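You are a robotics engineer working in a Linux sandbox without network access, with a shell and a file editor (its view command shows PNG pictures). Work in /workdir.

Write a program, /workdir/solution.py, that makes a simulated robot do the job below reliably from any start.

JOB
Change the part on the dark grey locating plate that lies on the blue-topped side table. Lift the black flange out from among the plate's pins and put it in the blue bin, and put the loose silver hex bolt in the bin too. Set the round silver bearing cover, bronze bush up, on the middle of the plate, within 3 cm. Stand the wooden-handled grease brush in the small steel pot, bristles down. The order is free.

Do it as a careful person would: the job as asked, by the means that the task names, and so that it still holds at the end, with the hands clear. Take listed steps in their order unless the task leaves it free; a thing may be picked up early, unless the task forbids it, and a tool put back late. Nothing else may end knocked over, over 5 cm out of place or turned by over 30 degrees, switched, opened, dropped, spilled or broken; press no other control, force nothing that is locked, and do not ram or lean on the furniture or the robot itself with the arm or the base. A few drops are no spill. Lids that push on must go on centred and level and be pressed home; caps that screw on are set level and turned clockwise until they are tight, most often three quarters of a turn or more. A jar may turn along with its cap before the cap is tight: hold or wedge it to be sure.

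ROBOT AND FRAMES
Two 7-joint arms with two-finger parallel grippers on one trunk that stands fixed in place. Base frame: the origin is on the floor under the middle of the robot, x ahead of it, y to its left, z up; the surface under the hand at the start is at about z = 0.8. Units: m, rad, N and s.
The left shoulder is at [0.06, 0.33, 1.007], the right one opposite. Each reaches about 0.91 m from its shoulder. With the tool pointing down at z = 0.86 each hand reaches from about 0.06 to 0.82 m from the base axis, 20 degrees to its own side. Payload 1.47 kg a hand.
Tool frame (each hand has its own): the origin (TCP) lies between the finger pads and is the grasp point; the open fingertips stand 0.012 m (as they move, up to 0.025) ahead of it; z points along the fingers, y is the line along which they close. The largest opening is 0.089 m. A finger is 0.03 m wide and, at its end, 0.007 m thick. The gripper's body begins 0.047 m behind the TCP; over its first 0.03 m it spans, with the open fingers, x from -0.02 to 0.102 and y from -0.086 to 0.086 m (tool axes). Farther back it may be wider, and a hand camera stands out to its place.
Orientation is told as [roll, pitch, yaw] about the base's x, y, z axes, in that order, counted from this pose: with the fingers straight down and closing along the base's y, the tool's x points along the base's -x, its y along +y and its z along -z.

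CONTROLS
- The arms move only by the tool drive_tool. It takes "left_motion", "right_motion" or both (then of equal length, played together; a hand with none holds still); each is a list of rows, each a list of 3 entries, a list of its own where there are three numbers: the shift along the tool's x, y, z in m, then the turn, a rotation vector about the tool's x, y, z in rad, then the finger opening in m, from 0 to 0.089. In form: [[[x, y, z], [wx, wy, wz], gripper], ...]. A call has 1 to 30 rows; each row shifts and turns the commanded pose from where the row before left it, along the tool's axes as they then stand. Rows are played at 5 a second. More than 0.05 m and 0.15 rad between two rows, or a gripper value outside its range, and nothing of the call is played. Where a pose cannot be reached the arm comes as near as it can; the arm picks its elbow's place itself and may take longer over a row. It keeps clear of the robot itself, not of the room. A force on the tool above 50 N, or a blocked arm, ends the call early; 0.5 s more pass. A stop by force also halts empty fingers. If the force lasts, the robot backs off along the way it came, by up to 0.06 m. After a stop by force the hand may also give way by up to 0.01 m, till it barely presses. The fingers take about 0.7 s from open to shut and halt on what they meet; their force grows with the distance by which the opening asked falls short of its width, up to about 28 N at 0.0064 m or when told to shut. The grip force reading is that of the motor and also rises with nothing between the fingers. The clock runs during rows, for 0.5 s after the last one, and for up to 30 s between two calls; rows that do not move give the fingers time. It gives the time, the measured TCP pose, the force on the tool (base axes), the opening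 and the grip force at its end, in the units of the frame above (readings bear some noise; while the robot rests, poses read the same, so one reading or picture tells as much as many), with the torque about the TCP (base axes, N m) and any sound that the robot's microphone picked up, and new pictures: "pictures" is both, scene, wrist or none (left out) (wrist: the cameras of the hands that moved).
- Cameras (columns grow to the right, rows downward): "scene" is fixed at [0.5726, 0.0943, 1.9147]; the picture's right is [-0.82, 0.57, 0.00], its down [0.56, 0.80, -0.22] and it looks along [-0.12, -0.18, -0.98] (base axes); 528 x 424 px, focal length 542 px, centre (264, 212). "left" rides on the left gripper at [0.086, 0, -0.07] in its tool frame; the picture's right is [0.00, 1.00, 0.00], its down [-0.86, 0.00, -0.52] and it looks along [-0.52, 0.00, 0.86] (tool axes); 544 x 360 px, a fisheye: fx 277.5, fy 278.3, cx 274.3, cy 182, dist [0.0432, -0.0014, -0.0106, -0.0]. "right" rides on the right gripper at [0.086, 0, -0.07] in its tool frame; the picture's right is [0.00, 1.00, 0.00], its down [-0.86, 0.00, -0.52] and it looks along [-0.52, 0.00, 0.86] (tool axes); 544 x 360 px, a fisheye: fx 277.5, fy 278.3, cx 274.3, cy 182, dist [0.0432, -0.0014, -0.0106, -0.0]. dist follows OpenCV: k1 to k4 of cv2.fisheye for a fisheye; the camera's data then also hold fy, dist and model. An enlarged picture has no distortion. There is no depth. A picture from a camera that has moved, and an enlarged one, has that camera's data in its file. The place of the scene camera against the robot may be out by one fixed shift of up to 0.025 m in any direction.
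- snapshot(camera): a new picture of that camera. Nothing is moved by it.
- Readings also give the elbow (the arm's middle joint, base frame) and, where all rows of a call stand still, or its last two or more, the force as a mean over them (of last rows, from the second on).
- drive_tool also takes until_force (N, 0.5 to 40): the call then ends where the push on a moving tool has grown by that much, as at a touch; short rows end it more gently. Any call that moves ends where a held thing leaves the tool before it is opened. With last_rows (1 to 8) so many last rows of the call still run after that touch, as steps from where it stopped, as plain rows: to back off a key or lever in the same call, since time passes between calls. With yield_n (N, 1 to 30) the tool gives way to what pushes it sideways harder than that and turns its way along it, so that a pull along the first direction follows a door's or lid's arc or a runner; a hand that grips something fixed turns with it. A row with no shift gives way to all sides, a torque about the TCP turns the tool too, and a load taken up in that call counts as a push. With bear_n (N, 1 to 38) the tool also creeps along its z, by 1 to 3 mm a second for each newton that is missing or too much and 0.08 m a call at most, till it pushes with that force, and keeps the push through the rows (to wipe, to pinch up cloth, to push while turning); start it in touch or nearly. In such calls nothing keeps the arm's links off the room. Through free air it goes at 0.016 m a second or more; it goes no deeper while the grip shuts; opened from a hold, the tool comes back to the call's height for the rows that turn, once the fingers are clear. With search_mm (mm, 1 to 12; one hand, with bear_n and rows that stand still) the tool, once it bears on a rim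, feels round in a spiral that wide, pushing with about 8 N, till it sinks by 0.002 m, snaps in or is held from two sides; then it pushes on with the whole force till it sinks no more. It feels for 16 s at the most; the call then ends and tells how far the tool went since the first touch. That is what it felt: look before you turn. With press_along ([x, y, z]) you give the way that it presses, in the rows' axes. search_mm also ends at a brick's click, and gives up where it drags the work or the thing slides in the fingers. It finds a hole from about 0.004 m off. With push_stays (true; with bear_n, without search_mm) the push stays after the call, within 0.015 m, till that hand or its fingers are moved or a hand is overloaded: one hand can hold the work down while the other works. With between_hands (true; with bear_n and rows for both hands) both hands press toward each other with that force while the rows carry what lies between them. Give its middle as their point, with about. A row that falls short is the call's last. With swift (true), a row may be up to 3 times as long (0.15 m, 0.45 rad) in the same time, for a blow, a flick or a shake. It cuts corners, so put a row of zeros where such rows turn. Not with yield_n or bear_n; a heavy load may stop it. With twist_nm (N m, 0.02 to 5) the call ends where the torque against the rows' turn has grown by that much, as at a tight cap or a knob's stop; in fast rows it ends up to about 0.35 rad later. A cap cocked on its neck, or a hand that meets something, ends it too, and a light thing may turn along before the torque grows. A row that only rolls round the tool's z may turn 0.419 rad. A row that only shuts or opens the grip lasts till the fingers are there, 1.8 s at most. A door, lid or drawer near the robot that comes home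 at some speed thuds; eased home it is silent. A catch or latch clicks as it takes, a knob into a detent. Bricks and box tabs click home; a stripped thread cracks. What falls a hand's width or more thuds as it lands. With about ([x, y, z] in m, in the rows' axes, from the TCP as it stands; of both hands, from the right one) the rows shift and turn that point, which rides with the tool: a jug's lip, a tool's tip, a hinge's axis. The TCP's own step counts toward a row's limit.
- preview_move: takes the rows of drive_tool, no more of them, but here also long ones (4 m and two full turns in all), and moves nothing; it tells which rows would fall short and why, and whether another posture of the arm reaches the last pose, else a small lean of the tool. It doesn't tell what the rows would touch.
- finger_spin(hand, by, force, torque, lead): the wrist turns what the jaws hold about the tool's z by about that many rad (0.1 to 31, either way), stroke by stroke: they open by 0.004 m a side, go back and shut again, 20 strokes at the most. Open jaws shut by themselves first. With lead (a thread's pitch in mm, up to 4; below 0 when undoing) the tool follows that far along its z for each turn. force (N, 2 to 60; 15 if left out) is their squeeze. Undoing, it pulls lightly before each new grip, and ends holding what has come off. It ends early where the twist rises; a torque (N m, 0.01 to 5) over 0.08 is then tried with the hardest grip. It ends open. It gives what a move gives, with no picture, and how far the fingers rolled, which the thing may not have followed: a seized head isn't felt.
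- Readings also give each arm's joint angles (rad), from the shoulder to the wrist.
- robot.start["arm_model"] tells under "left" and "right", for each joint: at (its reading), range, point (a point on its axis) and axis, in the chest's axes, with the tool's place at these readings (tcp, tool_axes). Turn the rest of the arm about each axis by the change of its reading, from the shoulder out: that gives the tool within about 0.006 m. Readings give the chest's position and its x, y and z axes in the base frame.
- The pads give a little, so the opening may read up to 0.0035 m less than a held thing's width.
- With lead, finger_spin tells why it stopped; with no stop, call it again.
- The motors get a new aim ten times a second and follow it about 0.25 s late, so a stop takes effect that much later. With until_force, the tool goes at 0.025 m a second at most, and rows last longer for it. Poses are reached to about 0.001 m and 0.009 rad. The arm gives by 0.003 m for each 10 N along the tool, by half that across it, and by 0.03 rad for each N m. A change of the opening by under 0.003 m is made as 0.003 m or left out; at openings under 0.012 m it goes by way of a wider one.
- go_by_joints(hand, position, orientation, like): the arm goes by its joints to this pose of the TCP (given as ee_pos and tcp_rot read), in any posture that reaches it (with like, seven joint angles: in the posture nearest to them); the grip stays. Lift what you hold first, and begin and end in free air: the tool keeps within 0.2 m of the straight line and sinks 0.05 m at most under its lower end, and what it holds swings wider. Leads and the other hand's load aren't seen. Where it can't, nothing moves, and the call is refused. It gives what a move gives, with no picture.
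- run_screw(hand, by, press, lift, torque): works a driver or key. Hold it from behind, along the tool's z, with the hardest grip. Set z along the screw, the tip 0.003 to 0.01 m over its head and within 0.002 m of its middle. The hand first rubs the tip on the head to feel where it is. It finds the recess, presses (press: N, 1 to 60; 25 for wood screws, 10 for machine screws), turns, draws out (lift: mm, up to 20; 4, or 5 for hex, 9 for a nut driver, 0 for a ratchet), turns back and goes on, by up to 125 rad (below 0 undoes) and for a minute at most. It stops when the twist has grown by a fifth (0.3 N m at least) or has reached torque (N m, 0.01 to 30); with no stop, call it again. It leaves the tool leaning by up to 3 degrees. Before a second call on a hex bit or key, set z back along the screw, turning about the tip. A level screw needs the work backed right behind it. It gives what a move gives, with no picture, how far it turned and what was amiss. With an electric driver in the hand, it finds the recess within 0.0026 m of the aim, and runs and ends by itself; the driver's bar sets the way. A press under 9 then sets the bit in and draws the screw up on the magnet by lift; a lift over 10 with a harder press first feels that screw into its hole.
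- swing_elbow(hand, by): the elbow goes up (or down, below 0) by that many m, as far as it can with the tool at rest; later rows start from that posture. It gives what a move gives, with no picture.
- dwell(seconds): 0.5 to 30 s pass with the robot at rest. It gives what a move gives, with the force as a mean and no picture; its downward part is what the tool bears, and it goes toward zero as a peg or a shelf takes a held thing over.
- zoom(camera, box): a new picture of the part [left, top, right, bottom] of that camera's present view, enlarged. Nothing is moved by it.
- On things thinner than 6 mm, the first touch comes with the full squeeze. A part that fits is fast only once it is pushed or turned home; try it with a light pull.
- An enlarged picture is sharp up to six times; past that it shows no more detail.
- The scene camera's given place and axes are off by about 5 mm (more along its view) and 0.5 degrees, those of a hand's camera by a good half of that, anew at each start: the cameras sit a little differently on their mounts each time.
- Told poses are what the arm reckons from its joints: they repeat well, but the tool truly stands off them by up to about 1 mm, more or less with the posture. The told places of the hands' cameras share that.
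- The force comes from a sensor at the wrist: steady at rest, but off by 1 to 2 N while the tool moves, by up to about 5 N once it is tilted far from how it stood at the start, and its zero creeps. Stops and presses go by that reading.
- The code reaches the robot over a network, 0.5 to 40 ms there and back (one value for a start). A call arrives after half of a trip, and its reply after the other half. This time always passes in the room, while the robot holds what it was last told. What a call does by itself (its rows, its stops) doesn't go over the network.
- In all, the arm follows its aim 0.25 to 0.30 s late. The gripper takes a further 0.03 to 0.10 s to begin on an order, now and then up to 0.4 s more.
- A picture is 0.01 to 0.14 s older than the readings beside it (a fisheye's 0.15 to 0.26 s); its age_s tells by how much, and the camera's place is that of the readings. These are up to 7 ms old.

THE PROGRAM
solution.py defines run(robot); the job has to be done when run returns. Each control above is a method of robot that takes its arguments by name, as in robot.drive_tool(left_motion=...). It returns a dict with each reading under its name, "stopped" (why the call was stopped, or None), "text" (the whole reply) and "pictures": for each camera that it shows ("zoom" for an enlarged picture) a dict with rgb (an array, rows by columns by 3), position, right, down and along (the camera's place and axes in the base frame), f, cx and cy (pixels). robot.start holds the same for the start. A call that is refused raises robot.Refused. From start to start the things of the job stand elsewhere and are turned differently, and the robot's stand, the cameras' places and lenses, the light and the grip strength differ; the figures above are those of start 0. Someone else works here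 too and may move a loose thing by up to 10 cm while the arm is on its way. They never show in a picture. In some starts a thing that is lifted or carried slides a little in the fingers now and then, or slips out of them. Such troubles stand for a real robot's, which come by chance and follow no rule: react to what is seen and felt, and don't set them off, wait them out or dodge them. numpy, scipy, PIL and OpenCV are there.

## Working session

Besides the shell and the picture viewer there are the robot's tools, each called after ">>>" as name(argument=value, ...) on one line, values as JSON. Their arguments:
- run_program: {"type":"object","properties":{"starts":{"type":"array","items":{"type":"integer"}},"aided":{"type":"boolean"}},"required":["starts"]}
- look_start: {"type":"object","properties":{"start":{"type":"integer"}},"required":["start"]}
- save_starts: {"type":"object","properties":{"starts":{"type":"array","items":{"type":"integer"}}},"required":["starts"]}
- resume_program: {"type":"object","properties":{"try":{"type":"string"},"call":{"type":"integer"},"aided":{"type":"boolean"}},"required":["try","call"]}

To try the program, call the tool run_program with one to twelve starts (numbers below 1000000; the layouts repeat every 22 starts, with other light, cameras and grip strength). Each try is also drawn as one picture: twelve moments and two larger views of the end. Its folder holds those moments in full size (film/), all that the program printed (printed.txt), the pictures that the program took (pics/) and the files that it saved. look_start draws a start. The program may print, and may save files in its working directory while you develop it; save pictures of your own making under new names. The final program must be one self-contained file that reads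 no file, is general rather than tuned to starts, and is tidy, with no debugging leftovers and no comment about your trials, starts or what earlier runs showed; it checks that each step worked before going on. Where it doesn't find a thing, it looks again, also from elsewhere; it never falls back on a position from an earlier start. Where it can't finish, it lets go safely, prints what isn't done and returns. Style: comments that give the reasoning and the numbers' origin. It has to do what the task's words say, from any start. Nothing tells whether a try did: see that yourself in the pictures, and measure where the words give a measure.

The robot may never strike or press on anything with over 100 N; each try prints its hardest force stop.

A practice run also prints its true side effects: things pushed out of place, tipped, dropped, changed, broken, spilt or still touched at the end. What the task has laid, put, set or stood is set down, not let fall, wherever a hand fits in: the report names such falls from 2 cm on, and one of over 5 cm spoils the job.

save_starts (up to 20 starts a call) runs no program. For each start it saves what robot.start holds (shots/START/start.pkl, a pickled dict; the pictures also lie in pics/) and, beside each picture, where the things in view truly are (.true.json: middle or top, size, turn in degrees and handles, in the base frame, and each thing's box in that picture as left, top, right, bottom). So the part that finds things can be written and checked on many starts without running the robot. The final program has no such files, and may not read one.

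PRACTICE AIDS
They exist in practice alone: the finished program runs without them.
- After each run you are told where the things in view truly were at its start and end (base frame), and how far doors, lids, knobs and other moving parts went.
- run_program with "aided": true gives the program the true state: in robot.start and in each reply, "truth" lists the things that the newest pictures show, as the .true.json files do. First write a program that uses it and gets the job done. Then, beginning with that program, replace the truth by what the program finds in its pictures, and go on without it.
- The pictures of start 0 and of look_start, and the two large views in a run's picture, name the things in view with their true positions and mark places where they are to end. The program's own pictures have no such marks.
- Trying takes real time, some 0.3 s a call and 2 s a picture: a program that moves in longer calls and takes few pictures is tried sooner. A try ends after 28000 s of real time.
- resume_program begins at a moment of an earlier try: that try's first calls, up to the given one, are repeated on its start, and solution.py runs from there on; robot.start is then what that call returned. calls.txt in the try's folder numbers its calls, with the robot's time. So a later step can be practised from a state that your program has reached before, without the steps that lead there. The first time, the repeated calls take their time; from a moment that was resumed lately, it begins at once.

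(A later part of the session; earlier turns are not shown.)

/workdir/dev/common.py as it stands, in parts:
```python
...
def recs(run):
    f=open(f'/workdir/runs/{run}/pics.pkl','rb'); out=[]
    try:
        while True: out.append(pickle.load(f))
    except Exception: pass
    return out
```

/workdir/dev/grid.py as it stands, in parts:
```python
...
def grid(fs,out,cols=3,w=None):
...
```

```bash
cd /workdir && ls -la . src dev runs | head -100 && cat src/a_shapes.py
```

```text
.:
total 68
drwxr-xr-x  9 agent agent  4096 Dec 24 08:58 .
drwxr-xr-x 22 root  root   4096 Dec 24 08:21 ..
drwxr-xr-x  2 agent agent  4096 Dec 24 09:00 dev
drwxr-xr-x  2 agent agent  4096 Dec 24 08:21 pics
drwxr-xr-x 17 agent agent  4096 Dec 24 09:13 runs
drwxr-xr-x 42 agent agent  4096 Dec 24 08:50 shots
-rw-r--r--  1 agent agent 29789 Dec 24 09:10 solution.py
drwxr-xr-x  2 agent agent  4096 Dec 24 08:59 src
drwxr-xr-x  3 agent agent  4096 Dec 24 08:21 start0
drwxr-xr-x  2 agent agent  4096 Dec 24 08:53 view

dev:
total 40
drwxr-xr-x 2 agent agent 4096 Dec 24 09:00 .
drwxr-xr-x 9 agent agent 4096 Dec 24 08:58 ..
-rw-r--r-- 1 agent agent 1995 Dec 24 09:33 common.py
-rw-r--r-- 1 agent agent  924 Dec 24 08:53 exp_head.py
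-rw-r--r-- 1 agent agent  756 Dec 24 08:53 grid.py
-rw-r--r-- 1 agent agent 1188 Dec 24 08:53 m1.py
-rw-r--r-- 1 agent agent 1256 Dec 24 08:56 m2.py
-rw-r--r-- 1 agent agent 2104 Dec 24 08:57 m3.py
-rw-r--r-- 1 agent agent  768 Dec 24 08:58 t_bin.py
-rw-r--r-- 1 agent agent  544 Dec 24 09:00 t_plan.py

runs:
total 68
drwxr-xr-x 17 agent agent 4096 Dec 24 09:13 .
drwxr-xr-x  9 agent agent 4096 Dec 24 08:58 ..
drwxr-xr-x  4 agent agent 4096 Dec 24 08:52 003_start0
drwxr-xr-x  4 agent agent 4096 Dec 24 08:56 004_start0
drwxr-xr-x  4 agent agent 4096 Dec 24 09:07 005_start0
drwxr-xr-x  4 agent agent 4096 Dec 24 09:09 005_start1
drwxr-xr-x  4 agent agent 4096 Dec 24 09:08 005_start9
drwxr-xr-x  4 agent agent 4096 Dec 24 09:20 006_start0
drwxr-xr-x  4 agent agent 4096 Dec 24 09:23 006_start11
drwxr-xr-x  4 agent agent 4096 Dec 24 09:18 006_start14
drwxr-xr-x  4 agent agent 4096 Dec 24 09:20 006_start16
drwxr-xr-x  4 agent agent 4096 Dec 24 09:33 006_start2
drwxr-xr-x  4 agent agent 4096 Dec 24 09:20 006_start20
drwxr-xr-x  4 agent agent 4096 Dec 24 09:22 006_start3
drwxr-xr-x  4 agent agent 4096 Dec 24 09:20 006_start5
drwxr-xr-x  4 agent agent 4096 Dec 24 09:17 006_start7
drwxr-xr-x  4 agent agent 4096 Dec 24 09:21 006_start8

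src:
total 44
drwxr-xr-x 2 agent agent  4096 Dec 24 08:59 .
drwxr-xr-x 9 agent agent  4096 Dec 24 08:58 ..
-rw-r--r-- 1 agent agent  6928 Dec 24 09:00 a_shapes.py
-rw-r--r-- 1 agent agent 11403 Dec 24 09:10 c_plan.py
-rw-r--r-- 1 agent agent  4414 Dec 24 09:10 d_arms.py
-rw-r--r-- 1 agent agent  7044 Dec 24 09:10 e_aided.py
"""Change the part on the locating plate and tidy away the bolt and the brush.

Each thing is known by its shape only; where it is comes from the pictures.
Each transfer runs: find, plan grip and set-down together, look again from close
by, grip, check, carry, look again, lower until it touches, let go, check.
Units are m, rad and N, in the robot's base frame unless a comment says otherwise.
"""
from collections import namedtuple

import cv2
import numpy as np
from scipy.spatial import cKDTree
from scipy.spatial.transform import Rotation, Slerp

# ---------------------------------------------------------------------------
# Shapes. Sizes were measured on close pictures of the parts and of the gripper.
# ---------------------------------------------------------------------------

UP = np.array([0.0, 0.0, 1.0])
TABLE_Z = 0.8                       # from the task
OPEN = 0.089                        # the gripper's largest opening

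# Round things as outlines of (radius, height), standing the way they are to end.
PROFILE = {
    'flange': [(0.0125, 0), (0.056, 0), (0.056, 0.012), (0.024, 0.012), (0.024, 0.055),
               (0.02, 0.065), (0.0125, 0.065)],
    'cover': [(0.0155, 0), (0.042, 0), (0.042, 0.008), (0.026, 0.008), (0.026, 0.03),
              (0.0155, 0.03), (0.0155, 0.044), (0.0105, 0.044)],
    'pot': [(0, 0), (0.0245, 0), (0.0255, 0.08), (0.0228, 0.08)],
    'brush': [(0, 0), (0.0108, 0), (0.012, 0.025), (0.011, 0.045), (0.0087, 0.155),
              (0.005, 0.165), (0, 0.165)],
    'bolt': [(0, 0), (0.009, 0), (0.009, 0.008), (0.005, 0.008), (0.005, 0.048), (0, 0.048)],
}
PLATE_HALF, PLATE_TOP = (0.125, 0.165), 0.014
PINS = [(0.055, -0.092), (-0.08, 0.054), (0.055, 0.074)]        # from the plate's middle
PIN_PROFILE = [(0.025, 0.014), (0.025, 0.034), (0.011, 0.05), (0.01, 0.078), (0.004, 0.092), (0, 0.092)]
# The bin's x runs from its low front wall to its back wall, which has a ledge inside.
BIN_HALF, BIN_FOOT = (0.1175, 0.0735), (0.114, 0.07)
BIN_TOP, BIN_LIP, BIN_FLOOR, BIN_WALL, BIN_LEDGE = 0.125, 0.063, 0.003, 0.003, 0.011


class Frame(namedtuple('Frame', 'p R')):
    """A place and the axes there (the columns of R)."""

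    def apply(self, points):
        return np.asarray(points) @ self.R.T + self.p

    def inverse(self):
        return Frame(-self.R.T @ self.p, self.R.T)

    def __matmul__(self, other):
        return Frame(self.apply(other.p), self.R @ other.R)

    @property
    def axis(self):
        return self.R[:, 2]


class Pose(namedtuple('Pose', 'p heading tilt')):
    """A tool pose with the fingers closing along a level line.

    heading is the compass direction of the camera's side of the tool; a positive tilt
    swings the fingers from straight down toward it, which raises the camera.
    """

    @property
    def frame(self):
        return Frame(self.p, turn('z', self.heading) @ turn('y', -self.tilt) @ np.diag([1.0, -1.0, -1.0]))

    def at_height(self, z):
        return self._replace(p=np.array([self.p[0], self.p[1], z]))


def turn(axis, angle):
    return Rotation.from_euler(axis, angle).as_matrix()


def wrap(angle):
    return (angle + np.pi) % (2 * np.pi) - np.pi


def unit(v):
    return v / (np.linalg.norm(v, axis=-1, keepdims=True) + 1e-12)


def bearing(v):
    return np.arctan2(v[..., 1], v[..., 0])


def level(angle):
    """The level unit vector at this bearing."""
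    return np.stack([np.cos(angle), np.sin(angle), np.zeros_like(angle)], -1)


def apart(a, b):
    """The distance between two places as seen from above."""
    return float(np.hypot(a[0] - b[0], a[1] - b[1]))


def spaced(a, b, step):
    """Points from a to b, at most step apart."""
    return np.linspace(a, b, int(np.ceil(np.linalg.norm(np.subtract(b, a)) / step)) + 1)


def revolve(profile, step):
    """Points on the surface of a round thing."""
    rings = [r * level(np.linspace(0, 2 * np.pi, int(2 * np.pi * r / step) + 2)) + z * UP
             for a, b in zip(profile, profile[1:]) for r, z in spaced(a, b, step)]
    return np.vstack(rings)


def block(low, high, step):
    """Points on the faces of a box."""
    grid = np.stack(np.meshgrid(*[spaced(a, b, step) for a, b in zip(low, high)]), -1).reshape(-1, 3)
    return grid[(np.isclose(grid, low) | np.isclose(grid, high)).any(1)]


def solid_parts(name, step):
    """A thing's surface as point sets, each about convex, without the faces that others stand on."""
    if name == 'plate':
        return [revolve(PIN_PROFILE, step) + [x, y, 0] for x, y in PINS]
    if name == 'bin':
        x, y = BIN_HALF
        return [block((-x, y - BIN_WALL, 0), (x, y, BIN_TOP), step),
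                block((-x, -y, 0), (x, BIN_WALL - y, BIN_TOP), step),
                block((x - BIN_LEDGE, -y, 0), (x, y, BIN_TOP), step),
                block((-x, -y, 0), (2 * BIN_WALL - x, y, BIN_LIP), step)]
    profile = PROFILE[name]
    return [revolve(pair, step) for pair in zip(profile, profile[1:])]


def middle(name, thing):
    return thing.apply([0, 0, PROFILE[name][-1][1] / 2]) if name in PROFILE else thing.p


def by_opening(opening, values):
    """The finger linkage was measured at these four openings."""
    return float(np.interp(opening, [0.02, 0.045, 0.06, OPEN], values))


def finger_reach(opening):
    """How far the fingertips stand ahead of the TCP."""
    return by_opening(opening, [0.025, 0.0235, 0.021, 0.012])


def hand_parts(opening, step):
    """The gripper's surface in the tool frame, as convex point sets."""
    parts = [block((-0.022, -0.051, -0.08), (0.03, 0.051, -0.047), step),           # palm, thickening backward
             block((-0.03, -0.05, -0.11), (0.034, 0.05, -0.08), step),
             block((-0.038, -0.047, -0.15), (0.038, 0.047, -0.11), step),
             revolve([(0.04, -0.27), (0.04, -0.15)], step),                         # wrist
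             block((-0.057, -0.016, -0.119), (-0.03, 0.016, -0.083), step),         # box on the back
             block([-0.013] * 3, [0.013] * 3, step) @ turn('y', -0.54).T + [0.091, 0, -0.083],   # camera
             spaced((0.035, 0, -0.12), (0.08, 0, -0.09), step)]                     # its stalk
    tip, half = finger_reach(opening), opening / 2
    # The outer link runs from the finger's root out to a knuckle and back into the palm.
    knuckle = (0, by_opening(opening, [0.061, 0.072, 0.0775, 0.086]),
               by_opening(opening, [-0.044, -0.051, -0.056, -0.069]))
    link = np.vstack([spaced((0, half + 0.016, tip - 0.042), knuckle, step),
                      spaced(knuckle, (0, 0.05, knuckle[2] - 0.022), step), [(0, half, tip - 0.05)]])
    finger = [block((-0.015, half, tip - 0.05), (0.015, half + 0.007, tip), step),
              block((-0.012, half, tip - 0.05), (0.012, half + 0.014, tip - 0.011), step),
              np.vstack([link + [x, 0, 0] for x in spaced(-0.007, 0.007, step)])]
    return parts + finger + [part * [1, -1, 1] for part in finger]
```

```bash
cd /workdir && cat src/c_plan.py src/d_arms.py
```

```text
# ---------------------------------------------------------------------------
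# Planning: which grips and set-downs are in reach, and how much room each leaves.
# ---------------------------------------------------------------------------

HANDS = ('right', 'left')
# From the arm model: the wrist joint lies 0.247 behind the TCP and 0.076 beside the tool's
# axis; upper arm and forearm together span 0.649, of which a bent elbow may use 0.635.
WRIST_BACK, WRIST_ASIDE, ARM_SPAN = 0.247, 0.076, 0.635
NEAREST_WRIST = 0.23                # closer to the shoulder's column the arm folds onto itself
MOST_SPIN = 2.5                     # the last joint ends at 3.05; the rest is for the elbow's swing
CRUISE_Z = TABLE_Z + BIN_TOP + 0.02         # hand and load cross the table above this
MARGINS = (0.002, 0.004, 0.006, 0.008, 0.01, 0.014, 0.02)
HEADINGS = np.radians(np.arange(-180, 180, 10))

# A family of grips in which the thing sits alike in the hand. width is the thing's width
# between the pads, enter the opening to come in with and leave the one to let go with.
Grip = namedtuple('Grip', 'tilt places headings liking width enter leave')
Option = namedtuple('Option', 'score room hand pose')


class HeightMap:
    """The top of everything on the table. The hand comes and goes straight up and down,
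    so a pose that lies above this map can also be reached without touching anything."""

    CELL, CORNER, SIZE = 0.002, np.array([-0.1, -0.7]), (650, 700)

    def __init__(self, things, without=()):
        self.ground = np.full(self.SIZE, TABLE_Z, np.float32)
        tops = np.zeros(self.SIZE, np.float32)
        for name, (x, y), z in (('plate', PLATE_HALF, PLATE_TOP), ('bin', BIN_HALF, BIN_FLOOR)):
            if name in things:
                self._raise(self.ground, things[name].apply(block((-x, -y, z), (x, y, z), 0.0013)))
        for name, frame in things.items():
            if name not in without:
                self._raise(tops, frame.apply(np.vstack(solid_parts(name, 0.0013))))
        self.grown = []
        for margin in MARGINS:
            n = round(margin / self.CELL)
            disc = (np.hypot(*np.mgrid[-n:n + 1, -n:n + 1]) <= n + 0.01).astype(np.uint8)
            # Things are meant to touch the ground, so it gets no margin upward.
            self.grown.append(np.maximum(cv2.dilate(self.ground, disc) - 0.002,
                                         cv2.dilate(tops, disc) + margin).ravel())

    def _cells(self, x, y):
        i = np.clip(((x - self.CORNER[0]) / self.CELL).astype(int), 0, self.SIZE[0] - 1)
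        j = np.clip(((y - self.CORNER[1]) / self.CELL).astype(int), 0, self.SIZE[1] - 1)
        return i * self.SIZE[1] + j

    def _raise(self, heights, points):
        np.maximum.at(heights.ravel(), self._cells(points[:, 0], points[:, 1]), points[:, 2].astype(np.float32))

    def ground_at(self, places):
        places = np.asarray(places)
        return self.ground.ravel()[self._cells(places[..., 0], places[..., 1])].astype(float)

    def room(self, points, tilt, places, headings):
        """The largest margin that these tool points keep in each pose; 0 where they would touch."""
        points = Pose(np.zeros(3), 0.0, tilt).frame.apply(points)
        points = points[points[:, 2] + places[:, 2].min() < self.grown[-1].max()]
        points = points[np.argsort(points[:, 2])]
        underside = np.unique(np.round(points[:, :2] / 0.003), axis=0, return_index=True)[1]
        x, y, z = points[underside].T
        room = np.zeros(len(places))
        for batch in np.array_split(np.arange(len(places)), len(places) // 300 + 1):
            c, s, p = np.cos(headings[batch, None]), np.sin(headings[batch, None]), places[batch]
            cells, heights = self._cells(p[:, :1] + c * x - s * y, p[:, 1:2] + s * x + c * y), p[:, 2:] + z
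            for margin, grown in zip(MARGINS, self.grown):
                free = (heights > grown[cells]).all(1)
                batch, cells, heights = batch[free], cells[free], heights[free]
                room[batch] = margin
        return room


def strain(shoulder, tilt, places, headings):
    """About 0 for an easy pose, 1 at the edge of what the arm can do, infinite beyond."""
    along = np.sin(tilt) * level(headings) - np.cos(tilt) * UP
    back = places - WRIST_BACK * along - shoulder
    out = level(bearing(back))
    aside = unit(out - (out * along).sum(-1, keepdims=True) * along)
    span = np.linalg.norm(back - WRIST_ASIDE * aside + (CRUISE_Z - TABLE_Z) * UP, axis=-1)      # longest on the way in
    worst = np.maximum.reduce([(np.abs(wrap(headings - bearing(back))) / MOST_SPIN) ** 3,
                               1 + (span - ARM_SPAN) / 0.04,
                               1 + (NEAREST_WRIST - np.hypot(back[:, 0], back[:, 1])) / 0.08])
    return np.where(worst <= 1, worst, np.inf)


def rank(shoulders, heights, points, tilt, places, headings, liking):
    """The usable poses as options, best first. Scores count in metres of room."""
    strains = {hand: strain(shoulder, tilt, places, headings) for hand, shoulder in shoulders.items()}
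    usable = np.flatnonzero(np.isfinite(np.min(list(strains.values()), axis=0)))
    if not len(usable):
        return []
    room = heights.room(points, tilt, places[usable], headings[usable])
    liking = np.broadcast_to(liking, len(places))
    # The square root makes the first millimetres of room count most.
    options = [Option(np.sqrt(r * MARGINS[-1]) + liking[i] - 0.003 * s[i], r, hand, Pose(places[i], headings[i], tilt))
               for hand, s in strains.items() for i, r in zip(usable, room) if r > 0 and np.isfinite(s[i])]
    return sorted(options, key=lambda option: -option.score)


def lowest_fingertip(width, tilt):
    """How far under the TCP the lower corner of a 0.03 wide finger lies."""
    return finger_reach(width) * np.cos(tilt) + 0.015 * abs(np.sin(tilt))


def low_grip(spot, ground, heading, tilt, liking, width, enter, leave):
    """A grip on something that lies, with the fingertips 1.5 mm over the ground."""
    # Tilted fingers reach down with one corner only, so that corner goes toward the spot.
    corner = finger_reach(width) * np.sin(tilt) - 0.015 * np.cos(tilt) * np.clip(tilt / 0.7, -1, 1)
    place = spot - corner * level(heading)
    place[2] = ground + 0.0015 + lowest_fingertip(width, tilt)
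    return Grip(tilt, place[None], np.array([heading]), liking, width, enter, leave)


def grips(name, thing, heights):
    """The ways to take hold of a thing."""
    ground, along = heights.ground_at(middle(name, thing)), bearing(thing.axis)
    if name == 'flange':
        # The pads take the hub's upper 25 mm. That, and the TCP standing 6 mm past the hub's axis,
        # keeps palm and camera off the bin's walls; there the knuckles can spare 3.5 mm a side to open.
        places = thing.p + 0.054 * UP + 0.006 * level(HEADINGS)
        for tilt in np.radians([8, 14, 20, 27, 34, 42]):
            yield Grip(tilt, places, HEADINGS, -0.004 * tilt, 0.048, 0.072, 0.055)
    elif name == 'cover':
        # By the boss, with the fingertips 3 mm over the disc; the bush slides, so it is left alone.
        for tilt in np.radians([10, 20, 28, 35, 42]):
            places = np.tile(thing.p + (0.011 + lowest_fingertip(0.052, tilt)) * UP, (len(HEADINGS), 1))
            yield Grip(tilt, places, HEADINGS, -0.004 * tilt, 0.052, 0.076, 0.066)
    elif name == 'brush':
        # Leaning toward the bristles shares the quarter turn that stands the brush up between grip
        # and set-down. 0.11 from the bristles' end, the fingers stay over the 0.08 high pot.
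        for station in (0.11, 0.125):
            for tilt in np.radians([20, 30, 40, 50]):
                liking = -0.2 * (station - 0.11) - 0.005 * abs(tilt - 0.7)
                yield low_grip(thing.apply([0, 0, station]), ground, along + np.pi, tilt, liking, 0.02, 0.042, 0.06)
    else:
        for side in (0, np.pi):
            for tilt in np.radians([0, 15, 30]):
                yield low_grip(thing.apply([0, 0, 0.012]), ground, along + side, tilt, -0.01 * tilt, 0.016, 0.038, 0.026)
            # End to end, leaning away, for a bolt that lies close along a wall.
            for tilt in np.radians([-25, -12, 0, 20, 45]):
                yield low_grip(middle(name, thing), ground, along + side + np.pi / 2, tilt,
                               -0.006 - 0.006 * abs(tilt), 0.048, 0.068, 0.058)


def free_spots(things, name, heights):
    """Places to put a thing down between two grips, and the liking for each."""
    # Whatever lies between things that stand on the table is on the table too.
    x, y = PLATE_HALF
    outline = np.vstack([things['plate'].apply([[-x, y, 0], [-x, -y, 0], [x, y, 0], [x, -y, 0]])]
                        + [thing.p for thing in things.values()])[:, :2]
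    hull = cv2.convexHull(outline.astype(np.float32))
    grid = np.mgrid[0.3:0.75:0.015, -0.35:0.35:0.015].reshape(2, -1).T
    grid = np.array([p for p in grid if cv2.pointPolygonTest(hull, tuple(p), True) > 0.015])
    others = np.vstack([thing.apply(np.vstack(solid_parts(other, 0.01)))
                        for other, thing in things.items() if other != name])
    gap = cKDTree(others[:, :2]).query(grid)[0]
    rim = grid[:, None] + (max(r for r, _ in PROFILE[name]) + 0.025) * level(HEADINGS)[:, :2]
    flat = heights.ground_at(rim).max(1) < TABLE_Z + 0.001
    # Open fingers need up to 0.1 around them; both arms reach well near (0.45, 0).
    liking = 0.2 * np.minimum(gap, 0.1) - 0.02 * np.hypot(grid[:, 0] - 0.45, grid[:, 1]) - 0.02
    best = [i for i in np.argsort(-liking) if flat[i]][:25]
    return np.c_[grid[best], np.full(len(best), TABLE_Z)], liking[best]


def goal_spots(name, things):
    """Where a thing may end, and the liking for each spot."""
    if name == 'cover':
        return things['plate'].apply([[0, 0, PLATE_TOP]]), np.zeros(1)
    if name == 'brush':
        return things['pot'].apply([[0, 0, 0.004]]), np.zeros(1)            # the pot's floor is 4 mm thick
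    along, across = (0.036, 0.006) if name == 'flange' else (0.08, 0.02)
    x, y = [g.ravel() for g in np.meshgrid(np.linspace(-along, along, 9), np.linspace(-across, across, 5))]
    # The flange is best toward one end, which leaves the bolt a place on the floor.
    liking = 0.04 * np.abs(x) + 0.02 * x if name == 'flange' else -0.01 * np.abs(x)
    return things['bin'].apply(np.c_[x, y, np.full(len(x), BIN_FLOOR)]), liking - 0.1 * np.abs(y)


def set_downs(shoulders, heights, name, in_hand, grip, spots, liking):
    """Options for setting the held thing down on one of the spots."""
    # The bolt is laid down as it lay; the others get the tilt that stands them upright.
    tilt = grip.tilt if name == 'bolt' else np.arctan2(in_hand.axis[0], -in_hand.axis[2])
    load = in_hand.apply(revolve(PROFILE[name], 0.003))
    tilted = Pose(np.zeros(3), 0.0, tilt).frame
    foot = tilted.apply(in_hand.apply([0, 0, 0.024 if name == 'bolt' else 0]))
    foot[2] = tilted.apply(load)[:, 2].min()
    offsets = foot[0] * level(HEADINGS) + foot[1] * level(HEADINGS + np.pi / 2) + foot[2] * UP
    points = hand_parts(grip.leave, 0.004) + ([] if name == 'brush' else [load])  # the brush goes into its pot
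    return rank(shoulders, heights, np.vstack(points), tilt, (spots[:, None] - offsets).reshape(-1, 3),
                np.tile(HEADINGS, len(spots)), np.repeat(liking, len(HEADINGS)))


# ---------------------------------------------------------------------------
# Moving the arms.
# ---------------------------------------------------------------------------

class Setback(Exception):
    """A step did not work out; the job looks around again and makes a new plan."""


class Arms:
    """Turns poses into drive_tool rows and keeps the newest readings."""

    def __init__(self, robot):
        self.robot, self.readings = robot, robot.start
        chest = Frame(np.array(robot.start['chest position']), np.array(robot.start['chest axes']).T)
        self.shoulders = {hand: chest.apply(robot.start['arm_model'][hand]['point'][1]) for hand in HANDS}
        self.opening = {hand: OPEN for hand in HANDS}

    def frame(self, hand):
        axes = turn('xyz', self.readings[hand + '_tcp_rot']) @ np.diag([-1.0, 1.0, -1.0])
        return Frame(np.array(self.readings[hand + '_ee_pos']), axes)

    def pose(self, hand):
        p, axes = self.frame(hand)
        return Pose(p, bearing(axes[:, 1]) + np.pi / 2, np.arctan2(axes[2, 0], -axes[2, 2]))

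    def width(self, hand):
        return self.readings[hand + '_width']

    def force(self, hand):
        return np.array(self.readings[hand + '_force'])

    def parking(self, hand):
        """Out to the side, where the arm neither hides the table nor hinders the other one."""
        heading = np.copysign(1.15, self.shoulders[hand][1])
        return Pose(self.shoulders[hand] + 0.33 * level(heading) + 0.1 * UP, 0.0, 0.0)

    def arc(self, hand, start, end):
        """Poses that swing the wrist round the shoulder, which stays in reach and
        never takes the last joint through the gap in its range."""
        shoulder = self.shoulders[hand]

        def polar(pose):
            back = pose.p - WRIST_BACK * pose.frame.axis - shoulder
            return [np.hypot(*back[:2]), bearing(back), wrap(pose.heading - bearing(back)), pose.tilt, pose.p[2]]

        poses = []
        for radius, angle, spin, tilt, z in np.linspace(polar(start), polar(end), 7)[1:]:
            p = shoulder + radius * level(angle) + WRIST_BACK * np.sin(tilt) * level(angle + spin)
            poses.append(Pose(p, angle + spin, tilt).at_height(z))
        return poses

    def _rows(self, hand, frames):
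        steps = [a.inverse() @ b for a, b in zip(frames, frames[1:])]
        return [[step.p.tolist(), Rotation.from_matrix(step.R).as_rotvec().tolist(), self.opening[hand]]
                for step in steps]

    def can_follow(self, hand, poses):
        rows = self._rows(hand, [self.frame(hand)] + [pose.frame for pose in poses])
        reply = self.robot.preview_move(**{hand + '_motion': rows})
        if 'would fall short' in reply['text']: print('   preview', reply['text'][:130], np.degrees(poses[-1][1:]).round())  # DEV
        return 'would fall short' not in reply['text']

    def follow(self, hand, poses, stride=0.04, **guard):
        """Go through the poses, stride per row at most. Gives the reason if the robot stopped early."""
        frames = [self.frame(hand)] + [pose.frame for pose in poses]
        # A row may turn 0.15 rad; turning slows along with the stride.
        costs = [max(np.linalg.norm(shift) / stride, np.linalg.norm(spin) / min(0.14, 4 * stride), 1e-6)
                 for shift, spin, _ in self._rows(hand, frames)]
        marks = np.r_[0, np.cumsum(costs)]
        # Short rows at both ends start and stop a load gently.
        count = int(np.ceil(marks[-1])) + (2 if marks[-1] > 0.5 else 0)
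        ramp = np.minimum(np.minimum(np.arange(1, count + 1), np.arange(count, 0, -1)), 3)
        times = np.minimum(np.r_[0, np.cumsum(ramp)] / ramp.sum() * marks[-1], marks[-1])
        places = np.stack([np.interp(times, marks, c) for c in np.array([f.p for f in frames]).T], -1)
        axes = Slerp(marks, Rotation.from_matrix([f.R for f in frames]))(times).as_matrix()
        rows = self._rows(hand, [Frame(*pair) for pair in zip(places, axes)])
        for first in range(0, len(rows), 30):
            self.readings = self.robot.drive_tool(**{hand + '_motion': rows[first:first + 30]}, **guard)
            if self.readings['stopped']:
                return self.readings['stopped']
        return None

    def set_fingers(self, hand, opening):
        self.opening[hand] = opening
        self.readings = self.robot.drive_tool(**{hand + '_motion': [[[0, 0, 0], [0, 0, 0], opening]] * 2})
```

```bash
cd /workdir && cat src/e_aided.py dev/common.py dev/grid.py
```

```text
TARGET = {'flange':'bin','bolt':'bin','cover':'plate','brush':'pot'}
NAMES={'dark drive flange':'flange','parts bin':'bin','hex bolt':'bolt','bearing cover':'cover','dark locating plate':'plate','grease brush':'brush','brush pot':'pot'}
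def from_truth(tr):
    T={}
    for t in tr:
        if t['name'] not in NAMES or 'centre' not in t: continue
        n=NAMES[t['name']]; c=np.array(t['centre']); yaw=np.radians(t['yaw']+90)
        if n in('plate','bin'): T[n]=Frame(np.array([c[0],c[1],.8]),turn('z',yaw))
        elif n in ('brush','bolt'):
            R=turn('z',yaw)@turn('y',-np.pi/2); T[n]=Frame(c-R[:,2]*t['size'][2]/2,R)
        else: T[n]=Frame(c-UP*t['size'][2]/2,np.eye(3))
    return T
class Spy:
    def __init__(s,r): s.r=r; s.start=r.start; s.Refused=r.Refused; s.truth={}; s.n=0; s.note(r.start,'start'); s.held=None; s.last=None
    def note(s,rep,what):
        for t in rep.get('truth',[]):
            if t['name'] in NAMES and 'centre' in t:
                n=NAMES[t['name']]; o=s.truth.get(n); s.truth[n]=t
                if 'time_s' not in rep: continue
                if o and s.held and s.held[1]==n:
                    h=s.held[0]; F=Frame(np.array(rep[h+'_ee_pos']),turn('xyz',rep[h+'_tcp_rot'])@np.diag([-1.,1,-1]))
                    print('  #',s.n,rep['time_s'],'held',n,F.inverse().apply(t['centre']).round(3),t['tilt'],rep[h+'_ee_pos'],rep[h+'_width'],rep[h+'_force'],(rep['stopped'] or '')[:110])
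                elif o and np.linalg.norm(np.subtract(o['centre'],t['centre']))>.0025: print('  #',s.n,rep['time_s'],'MOVED',n,o['centre'],o['yaw'],'->',t['centre'],t['yaw'],t['tilt'],rep['right_ee_pos'],rep['left_ee_pos'])
    def keep(s,rep):
        import pickle
        if 'time_s' in rep and 'left_ee_pos' in rep: s.last={k:v for k,v in rep.items() if k not in('pictures','text','truth')}
        for c,p in rep.get('pictures',{}).items():
            with open('pics.pkl','ab') as f: pickle.dump(dict(n=s.n,cam=c,pic=p,truth=dict(s.truth),fresh=[t['name'] for t in rep.get('truth',[])],readings=s.last,held=s.held),f)
    def __getattr__(s,k):
        def f(**a):
            s.n+=1; rep=getattr(s.r,k)(**a); s.note(rep,k); s.keep(rep); return rep
        return f
class Job:
    def __init__(s,robot):
        s.robot=robot; s.arms=Arms(robot); s.look()
    def look(s): s.things=from_truth(s.robot.truth.values())
    def hover(s,pose,load=None):
        pts=np.vstack(hand_parts(0.02,0.02)+([] if load is None else [load]))
        return pose.at_height(CRUISE_Z+pose.p[2]-pose.frame.apply(pts)[:,2].min())
    def route(s,hand,a,b,load=None):
        up=s.hover(a,load); up=up.at_height(max(up.p[2],a.p[2]))
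        return [up]+[p.at_height(max(p.p[2],s.hover(p,load).p[2])) for p in s.arms.arc(hand,up,s.hover(b,load))]
    def spots(s,name,H,stage):
        if not stage: return goal_spots(name,s.things)
        return free_spots(s.things,name,H)
    def plan(s,name,stage=False):
        H=HeightMap(s.things,[name]); out=[]; sp=s.spots(name,H,stage)
        for g in grips(name,s.things[name],H):
            picks=rank(s.arms.shoulders,H,np.vstack(hand_parts(g.enter,.004)),*g[:4])
            if not picks: continue
            G=picks[0].pose.frame.inverse()@s.things[name]
            puts=set_downs({o.hand:s.arms.shoulders[o.hand] for o in picks},H,name,G,g,*sp)
            for h in HANDS:
                a=[o for o in picks if o.hand==h][:1]; b=[o for o in puts if o.hand==h][:1]
                if a and b: out.append((a[0].score+b[0].score,a[0],b[0],G,g))
        out.sort(key=lambda o:-o[0])
        for sc,a,b,G,g in out:
            if not stage and min(a.room,b.room)<.006: continue
            load=G.apply(revolve(PROFILE[name],.01))
            if s.arms.can_follow(a.hand,s.route(a.hand,s.arms.pose(a.hand),a.pose)+[a.pose]+s.route(a.hand,a.pose,b.pose,load)+[b.pose]):
                print('plan',name,stage,a.hand,a.room,b.room,np.degrees([a.pose.heading,a.pose.tilt,b.pose.heading,b.pose.tilt]).round(),b.pose.p.round(3)); return a,stage,g
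        if not stage: return s.plan(name,True)
        raise Setback('no plan')
    def go(s,h,poses,**k):
        st=s.arms.follow(h,poses,**k)
        if st: raise Setback(st)
    def transfer(s,name):
        A=s.arms
        for _ in range(3):
            s.look(); old=s.things[name]; a,stage,g=s.plan(name); h=a.hand; o=HANDS[1-HANDS.index(h)]
            if apart(A.pose(o).p,A.parking(o).p)>.02: s.go(o,A.arc(o,A.pose(o),A.parking(o)))
            A.opening[h]=g.enter
            s.go(h,s.route(h,A.pose(h),a.pose)); s.robot.snapshot(camera=h); s.look()
            if apart(old.p,s.things[name].p)>.003: continue
            s.go(h,[a.pose.at_height(a.pose.p[2]+.06)],until_force=6); s.robot.snapshot(camera=h); s.look()
            if apart(old.p,s.things[name].p)>.003: continue
            s.go(h,[a.pose],until_force=6); s.look()
            if apart(old.p,s.things[name].p)<.003: break
        s.robot.held=(h,name)
        A.set_fingers(h,0); A.set_fingers(h,0); G=A.frame(h).inverse()@s.things[name]; load=G.apply(revolve(PROFILE[name],.01))
        s.go(h,[s.hover(a.pose,load)],stride=.025); s.robot.snapshot(camera=h)
        for _ in range(3):
            s.look(); old=s.things[TARGET[name]]; H=HeightMap(s.things,[name])
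            b=set_downs({h:A.shoulders[h]},H,name,G,g,*s.spots(name,H,stage))[0]
            s.go(h,s.route(h,A.pose(h),b.pose,load),stride=.03); s.robot.snapshot(camera=h); s.look()
            if apart(old.p,s.things[TARGET[name]].p)<.003: break
        s.robot.snapshot(camera='scene')
        s.go(h,[s.hover(b.pose,load)])
        st=A.follow(h,[b.pose.at_height(b.pose.p[2]-.006)],stride=.01,until_force=10 if name=='flange' else 4)
        print('set down',name,(A.pose(h).p-b.pose.p).round(4),A.force(h))
        s.robot.snapshot(camera=h)
        A.set_fingers(h,g.leave); s.robot.held=None
        s.go(h,[s.hover(b.pose).at_height(max(s.hover(b.pose).p[2],b.pose.p[2]+.1))],stride=.02); s.robot.snapshot(camera=h)
        return stage
def run(robot):
    import sys; sys.stdout=open('log.txt','w',buffering=1)
    robot=Spy(robot); j=Job(robot); A=j.arms
    def park():
        for h in HANDS:
            if apart(A.pose(h).p,A.parking(h).p)>.02: A.follow(h,[A.pose(h).at_height(max(1.05,A.pose(h).p[2]))]+A.arc(h,A.pose(h).at_height(max(1.05,A.pose(h).p[2])),A.parking(h)))
        robot.snapshot(camera='scene')
    def mosaic():
        for u in (0,264):
            for v in (0,212): robot.zoom(camera='scene',box=[u,v,u+264,v+212])
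    park(); mosaic()
    for name in ('flange','bolt','cover','brush'):
        for k in range(4):
            try:
                st=j.transfer(name); park(); j.look()
                if not st: break
            except Setback as e:
                print('SETBACK',name,str(e)[:80]); robot.dwell(seconds=1); robot.held=None
                for h in HANDS:
                    if apart(A.pose(h).p,A.parking(h).p)>.02: robot.snapshot(camera=h); A.set_fingers(h,.06)
                park(); print(robot.truth[name])
    mosaic()
import json,pickle,numpy as np,cv2
def load(s): return pickle.load(open(f'/workdir/shots/{s}/start.pkl','rb'))
def truth(s):
    T={}
    for c in ('scene','left','right'):
        for t in json.load(open(f'/workdir/shots/{s}/pics/000_{c}.true.json'))['things']:
            if 'centre' in t: T.setdefault(t['name'],t)
    return T
from scipy.spatial.transform import Rotation as Rot
R0=np.diag([-1.,1,-1])
def rpy(r): return Rot.from_euler('xyz',r).as_matrix()@R0
def pic(path):
    d=json.load(open(path+'.json')); d={k:(np.array(v) if isinstance(v,list) else v) for k,v in d.items()}
    d['rgb']=cv2.imread(path+'.png')[...,::-1].copy(); return d
def proj(c,P):
    P=np.asarray(P,float)-c['position']; x=P@c['right']; y=P@c['down']; z=P@c['along']
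    if c.get('model')=='fisheye':
        r=np.hypot(x,y)+1e-12; t=np.arctan2(r,z); k=c['dist']; td=t*(1+k[0]*t**2+k[1]*t**4+k[2]*t**6+k[3]*t**8)
        return np.stack([c['cx']+c['f']*td*x/r,c['cy']+c['fy']*td*y/r],-1)
    return np.stack([c['cx']+c['f']*x/z,c['cy']+c['f']*y/z],-1)
def ray(c,u,v):
    x=(u-c['cx'])/c['f']; y=(v-c['cy'])/c.get('fy',c['f'])
    if c.get('model')=='fisheye':
        td=np.hypot(x,y); t=td; k=c['dist']
        for _ in range(20): t=td/(1+k[0]*t**2+k[1]*t**4+k[2]*t**6)
        s=np.tan(t)/td; x*=s;y*=s
    return c['right']*x+c['down']*y+c['along']
def onz(c,u,v,z):
    d=ray(c,u,v); return c['position']+d*(z-c['position'][2])/d[2]
def circ(x,y,z,r,n=90):
    a=np.linspace(0,2*np.pi,n); return np.c_[x+r*np.cos(a),y+r*np.sin(a),np.full(n,z)]
def overlay(c,curves,S=2,col=(0,255,0)):
    im=cv2.resize(c['rgb'][...,::-1],None,fx=S,fy=S,interpolation=cv2.INTER_CUBIC)
    for P in curves:
        uv=proj(c,P)*S-.5
        cv2.polylines(im,[np.round(np.clip(uv,-1e4,1e4)*16).astype(np.int32)],False,col,1,cv2.LINE_AA,4)
    return im
def recs(run):
    f=open(f'/workdir/runs/{run}/pics.pkl','rb'); out=[]
    try:
        while True: out.append(pickle.load(f))
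    except Exception: pass
    return out
import sys,cv2,numpy as np,os
def grid(fs,out,cols=3,w=None):
    ims=[cv2.imread(f) if isinstance(f,str) else f for f in fs]
    if w: ims=[cv2.resize(i,(w,int(i.shape[0]*w/i.shape[1])),interpolation=cv2.INTER_AREA) for i in ims]
    for i,f in zip(ims,fs):
        if isinstance(f,str): cv2.putText(i,os.path.basename(f)[:-4],(3,14),0,.5,(0,0,255),1)
    W=max(i.shape[1] for i in ims); rows=[]
    for k in range(0,len(ims),cols):
        r=ims[k:k+cols]; H=max(i.shape[0] for i in r); g=np.zeros((H,W*cols,3),np.uint8)
        for j,i in enumerate(r): g[:i.shape[0],j*W:j*W+i.shape[1]]=i
        rows.append(g)
    cv2.imwrite(out,np.vstack(rows))
if __name__=='__main__':
    grid(sys.argv[3:],'/workdir/view/g.png',int(sys.argv[1]),int(sys.argv[2]))
```

```bash
cd /workdir && python -c "
import sys; sys.path.insert(0,'dev')
from common import *
from grid import grid
R=recs('006_start0')
for i,r in enumerate(R): print(i,r['n'],r['cam'],r['pic']['rgb'].shape,r['held'], end=' | ')
print([k for k in R[1]['pic']])
print([k for k in R[5]['pic']])
grid([r['pic']['rgb'][...,::-1].copy() for r in R[:12]],'view/g.png',3)
"; ls runs/006_start0 runs/004_start0/pics | head -80
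```

```text
0 3 scene (424, 528, 3) None | 1 4 zoom (424, 528, 3) None | 2 5 zoom (424, 528, 3) None | 3 6 zoom (424, 528, 3) None | 4 7 zoom (424, 528, 3) None | 5 10 right (360, 544, 3) None | 6 12 right (360, 544, 3) None | 7 17 right (360, 544, 3) ('right', 'flange') | 8 19 right (360, 544, 3) ('right', 'flange') | 9 20 scene (424, 528, 3) ('right', 'flange') | 10 23 right (360, 544, 3) ('right', 'flange') | 11 26 right (360, 544, 3) None | 12 28 scene (424, 528, 3) None | 13 31 right (360, 544, 3) None | 14 33 right (360, 544, 3) None | 15 38 right (360, 544, 3) ('right', 'flange') | 16 40 right (360, 544, 3) ('right', 'flange') | 17 41 scene (424, 528, 3) ('right', 'flange') | 18 44 right (360, 544, 3) ('right', 'flange') | 19 47 right (360, 544, 3) None | 20 49 scene (424, 528, 3) None | 21 52 right (360, 544, 3) None | 22 54 right (360, 544, 3) None | 23 60 right (360, 544, 3) None | 24 63 scene (424, 528, 3) None | 25 65 scene (424, 528, 3) None | 26 67 scene (424, 528, 3) None | 27 69 scene (424, 528, 3) None | 28 72 right (360, 544, 3) None | 29 74 right (360, 544, 3) None | 30 80 right (360, 544, 3) None | 31 83 scene (424, 528, 3) None | 32 86 right (360, 544, 3) None | 33 88 right (360, 544, 3) None | 34 93 right (360, 544, 3) ('right', 'cover') | 35 95 right (360, 544, 3) ('right', 'cover') | 36 96 scene (424, 528, 3) ('right', 'cover') | 37 99 right (360, 544, 3) ('right', 'cover') | 38 102 right (360, 544, 3) None | 39 104 scene (424, 528, 3) None | 40 113 left (360, 544, 3) None | 41 115 left (360, 544, 3) None | 42 120 left (360, 544, 3) ('left', 'brush') | 43 122 left (360, 544, 3) ('left', 'brush') | 44 123 scene (424, 528, 3) ('left', 'brush') | 45 126 left (360, 544, 3) ('left', 'brush') | 46 129 left (360, 544, 3) None | 47 131 scene (424, 528, 3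) None | 48 133 scene (424, 528, 3) None | 49 135 scene (424, 528, 3) None | 50 137 scene (424, 528, 3) None | 51 138 zoom (424, 528, 3) None | 52 139 zoom (424, 528, 3) None | 53 140 zoom (424, 528, 3) None | 54 141 zoom (424, 528, 3) None | ['position', 'right', 'down', 'along', 'f', 'cx', 'cy', 'age_s', 'rgb']
['position', 'right', 'down', 'along', 'f', 'cx', 'cy', 'fy', 'dist', 'model', 'age_s', 'rgb']
runs/004_start0/pics:
000_left.json
000_left.png
000_right.json
000_right.png
000_scene.json
000_scene.png
002_left.json
002_left.png
006_zoom.json
006_zoom.png
008_zoom.json
008_zoom.png
010_zoom.json
010_zoom.png
012_zoom.json
012_zoom.png
015_zoom.json
015_zoom.png
017_zoom.json
017_zoom.png
020_right.json
020_right.png
020_scene.json
020_scene.png
021_zoom.json
021_zoom.png
022_right.json
022_right.png
023_zoom.json
023_zoom.png
024_right.json
024_right.png
024_scene.json
024_scene.png
025_right.json
025_right.png
025_scene.json
025_scene.png
027_right.json
027_right.png
027_scene.json
027_scene.png
033_right.json
033_right.png
033_scene.json
033_scene.png

runs/006_start0:
calls.txt
film
film.png
log.txt
pics
pics.pkl
printed.txt
solution.py
```

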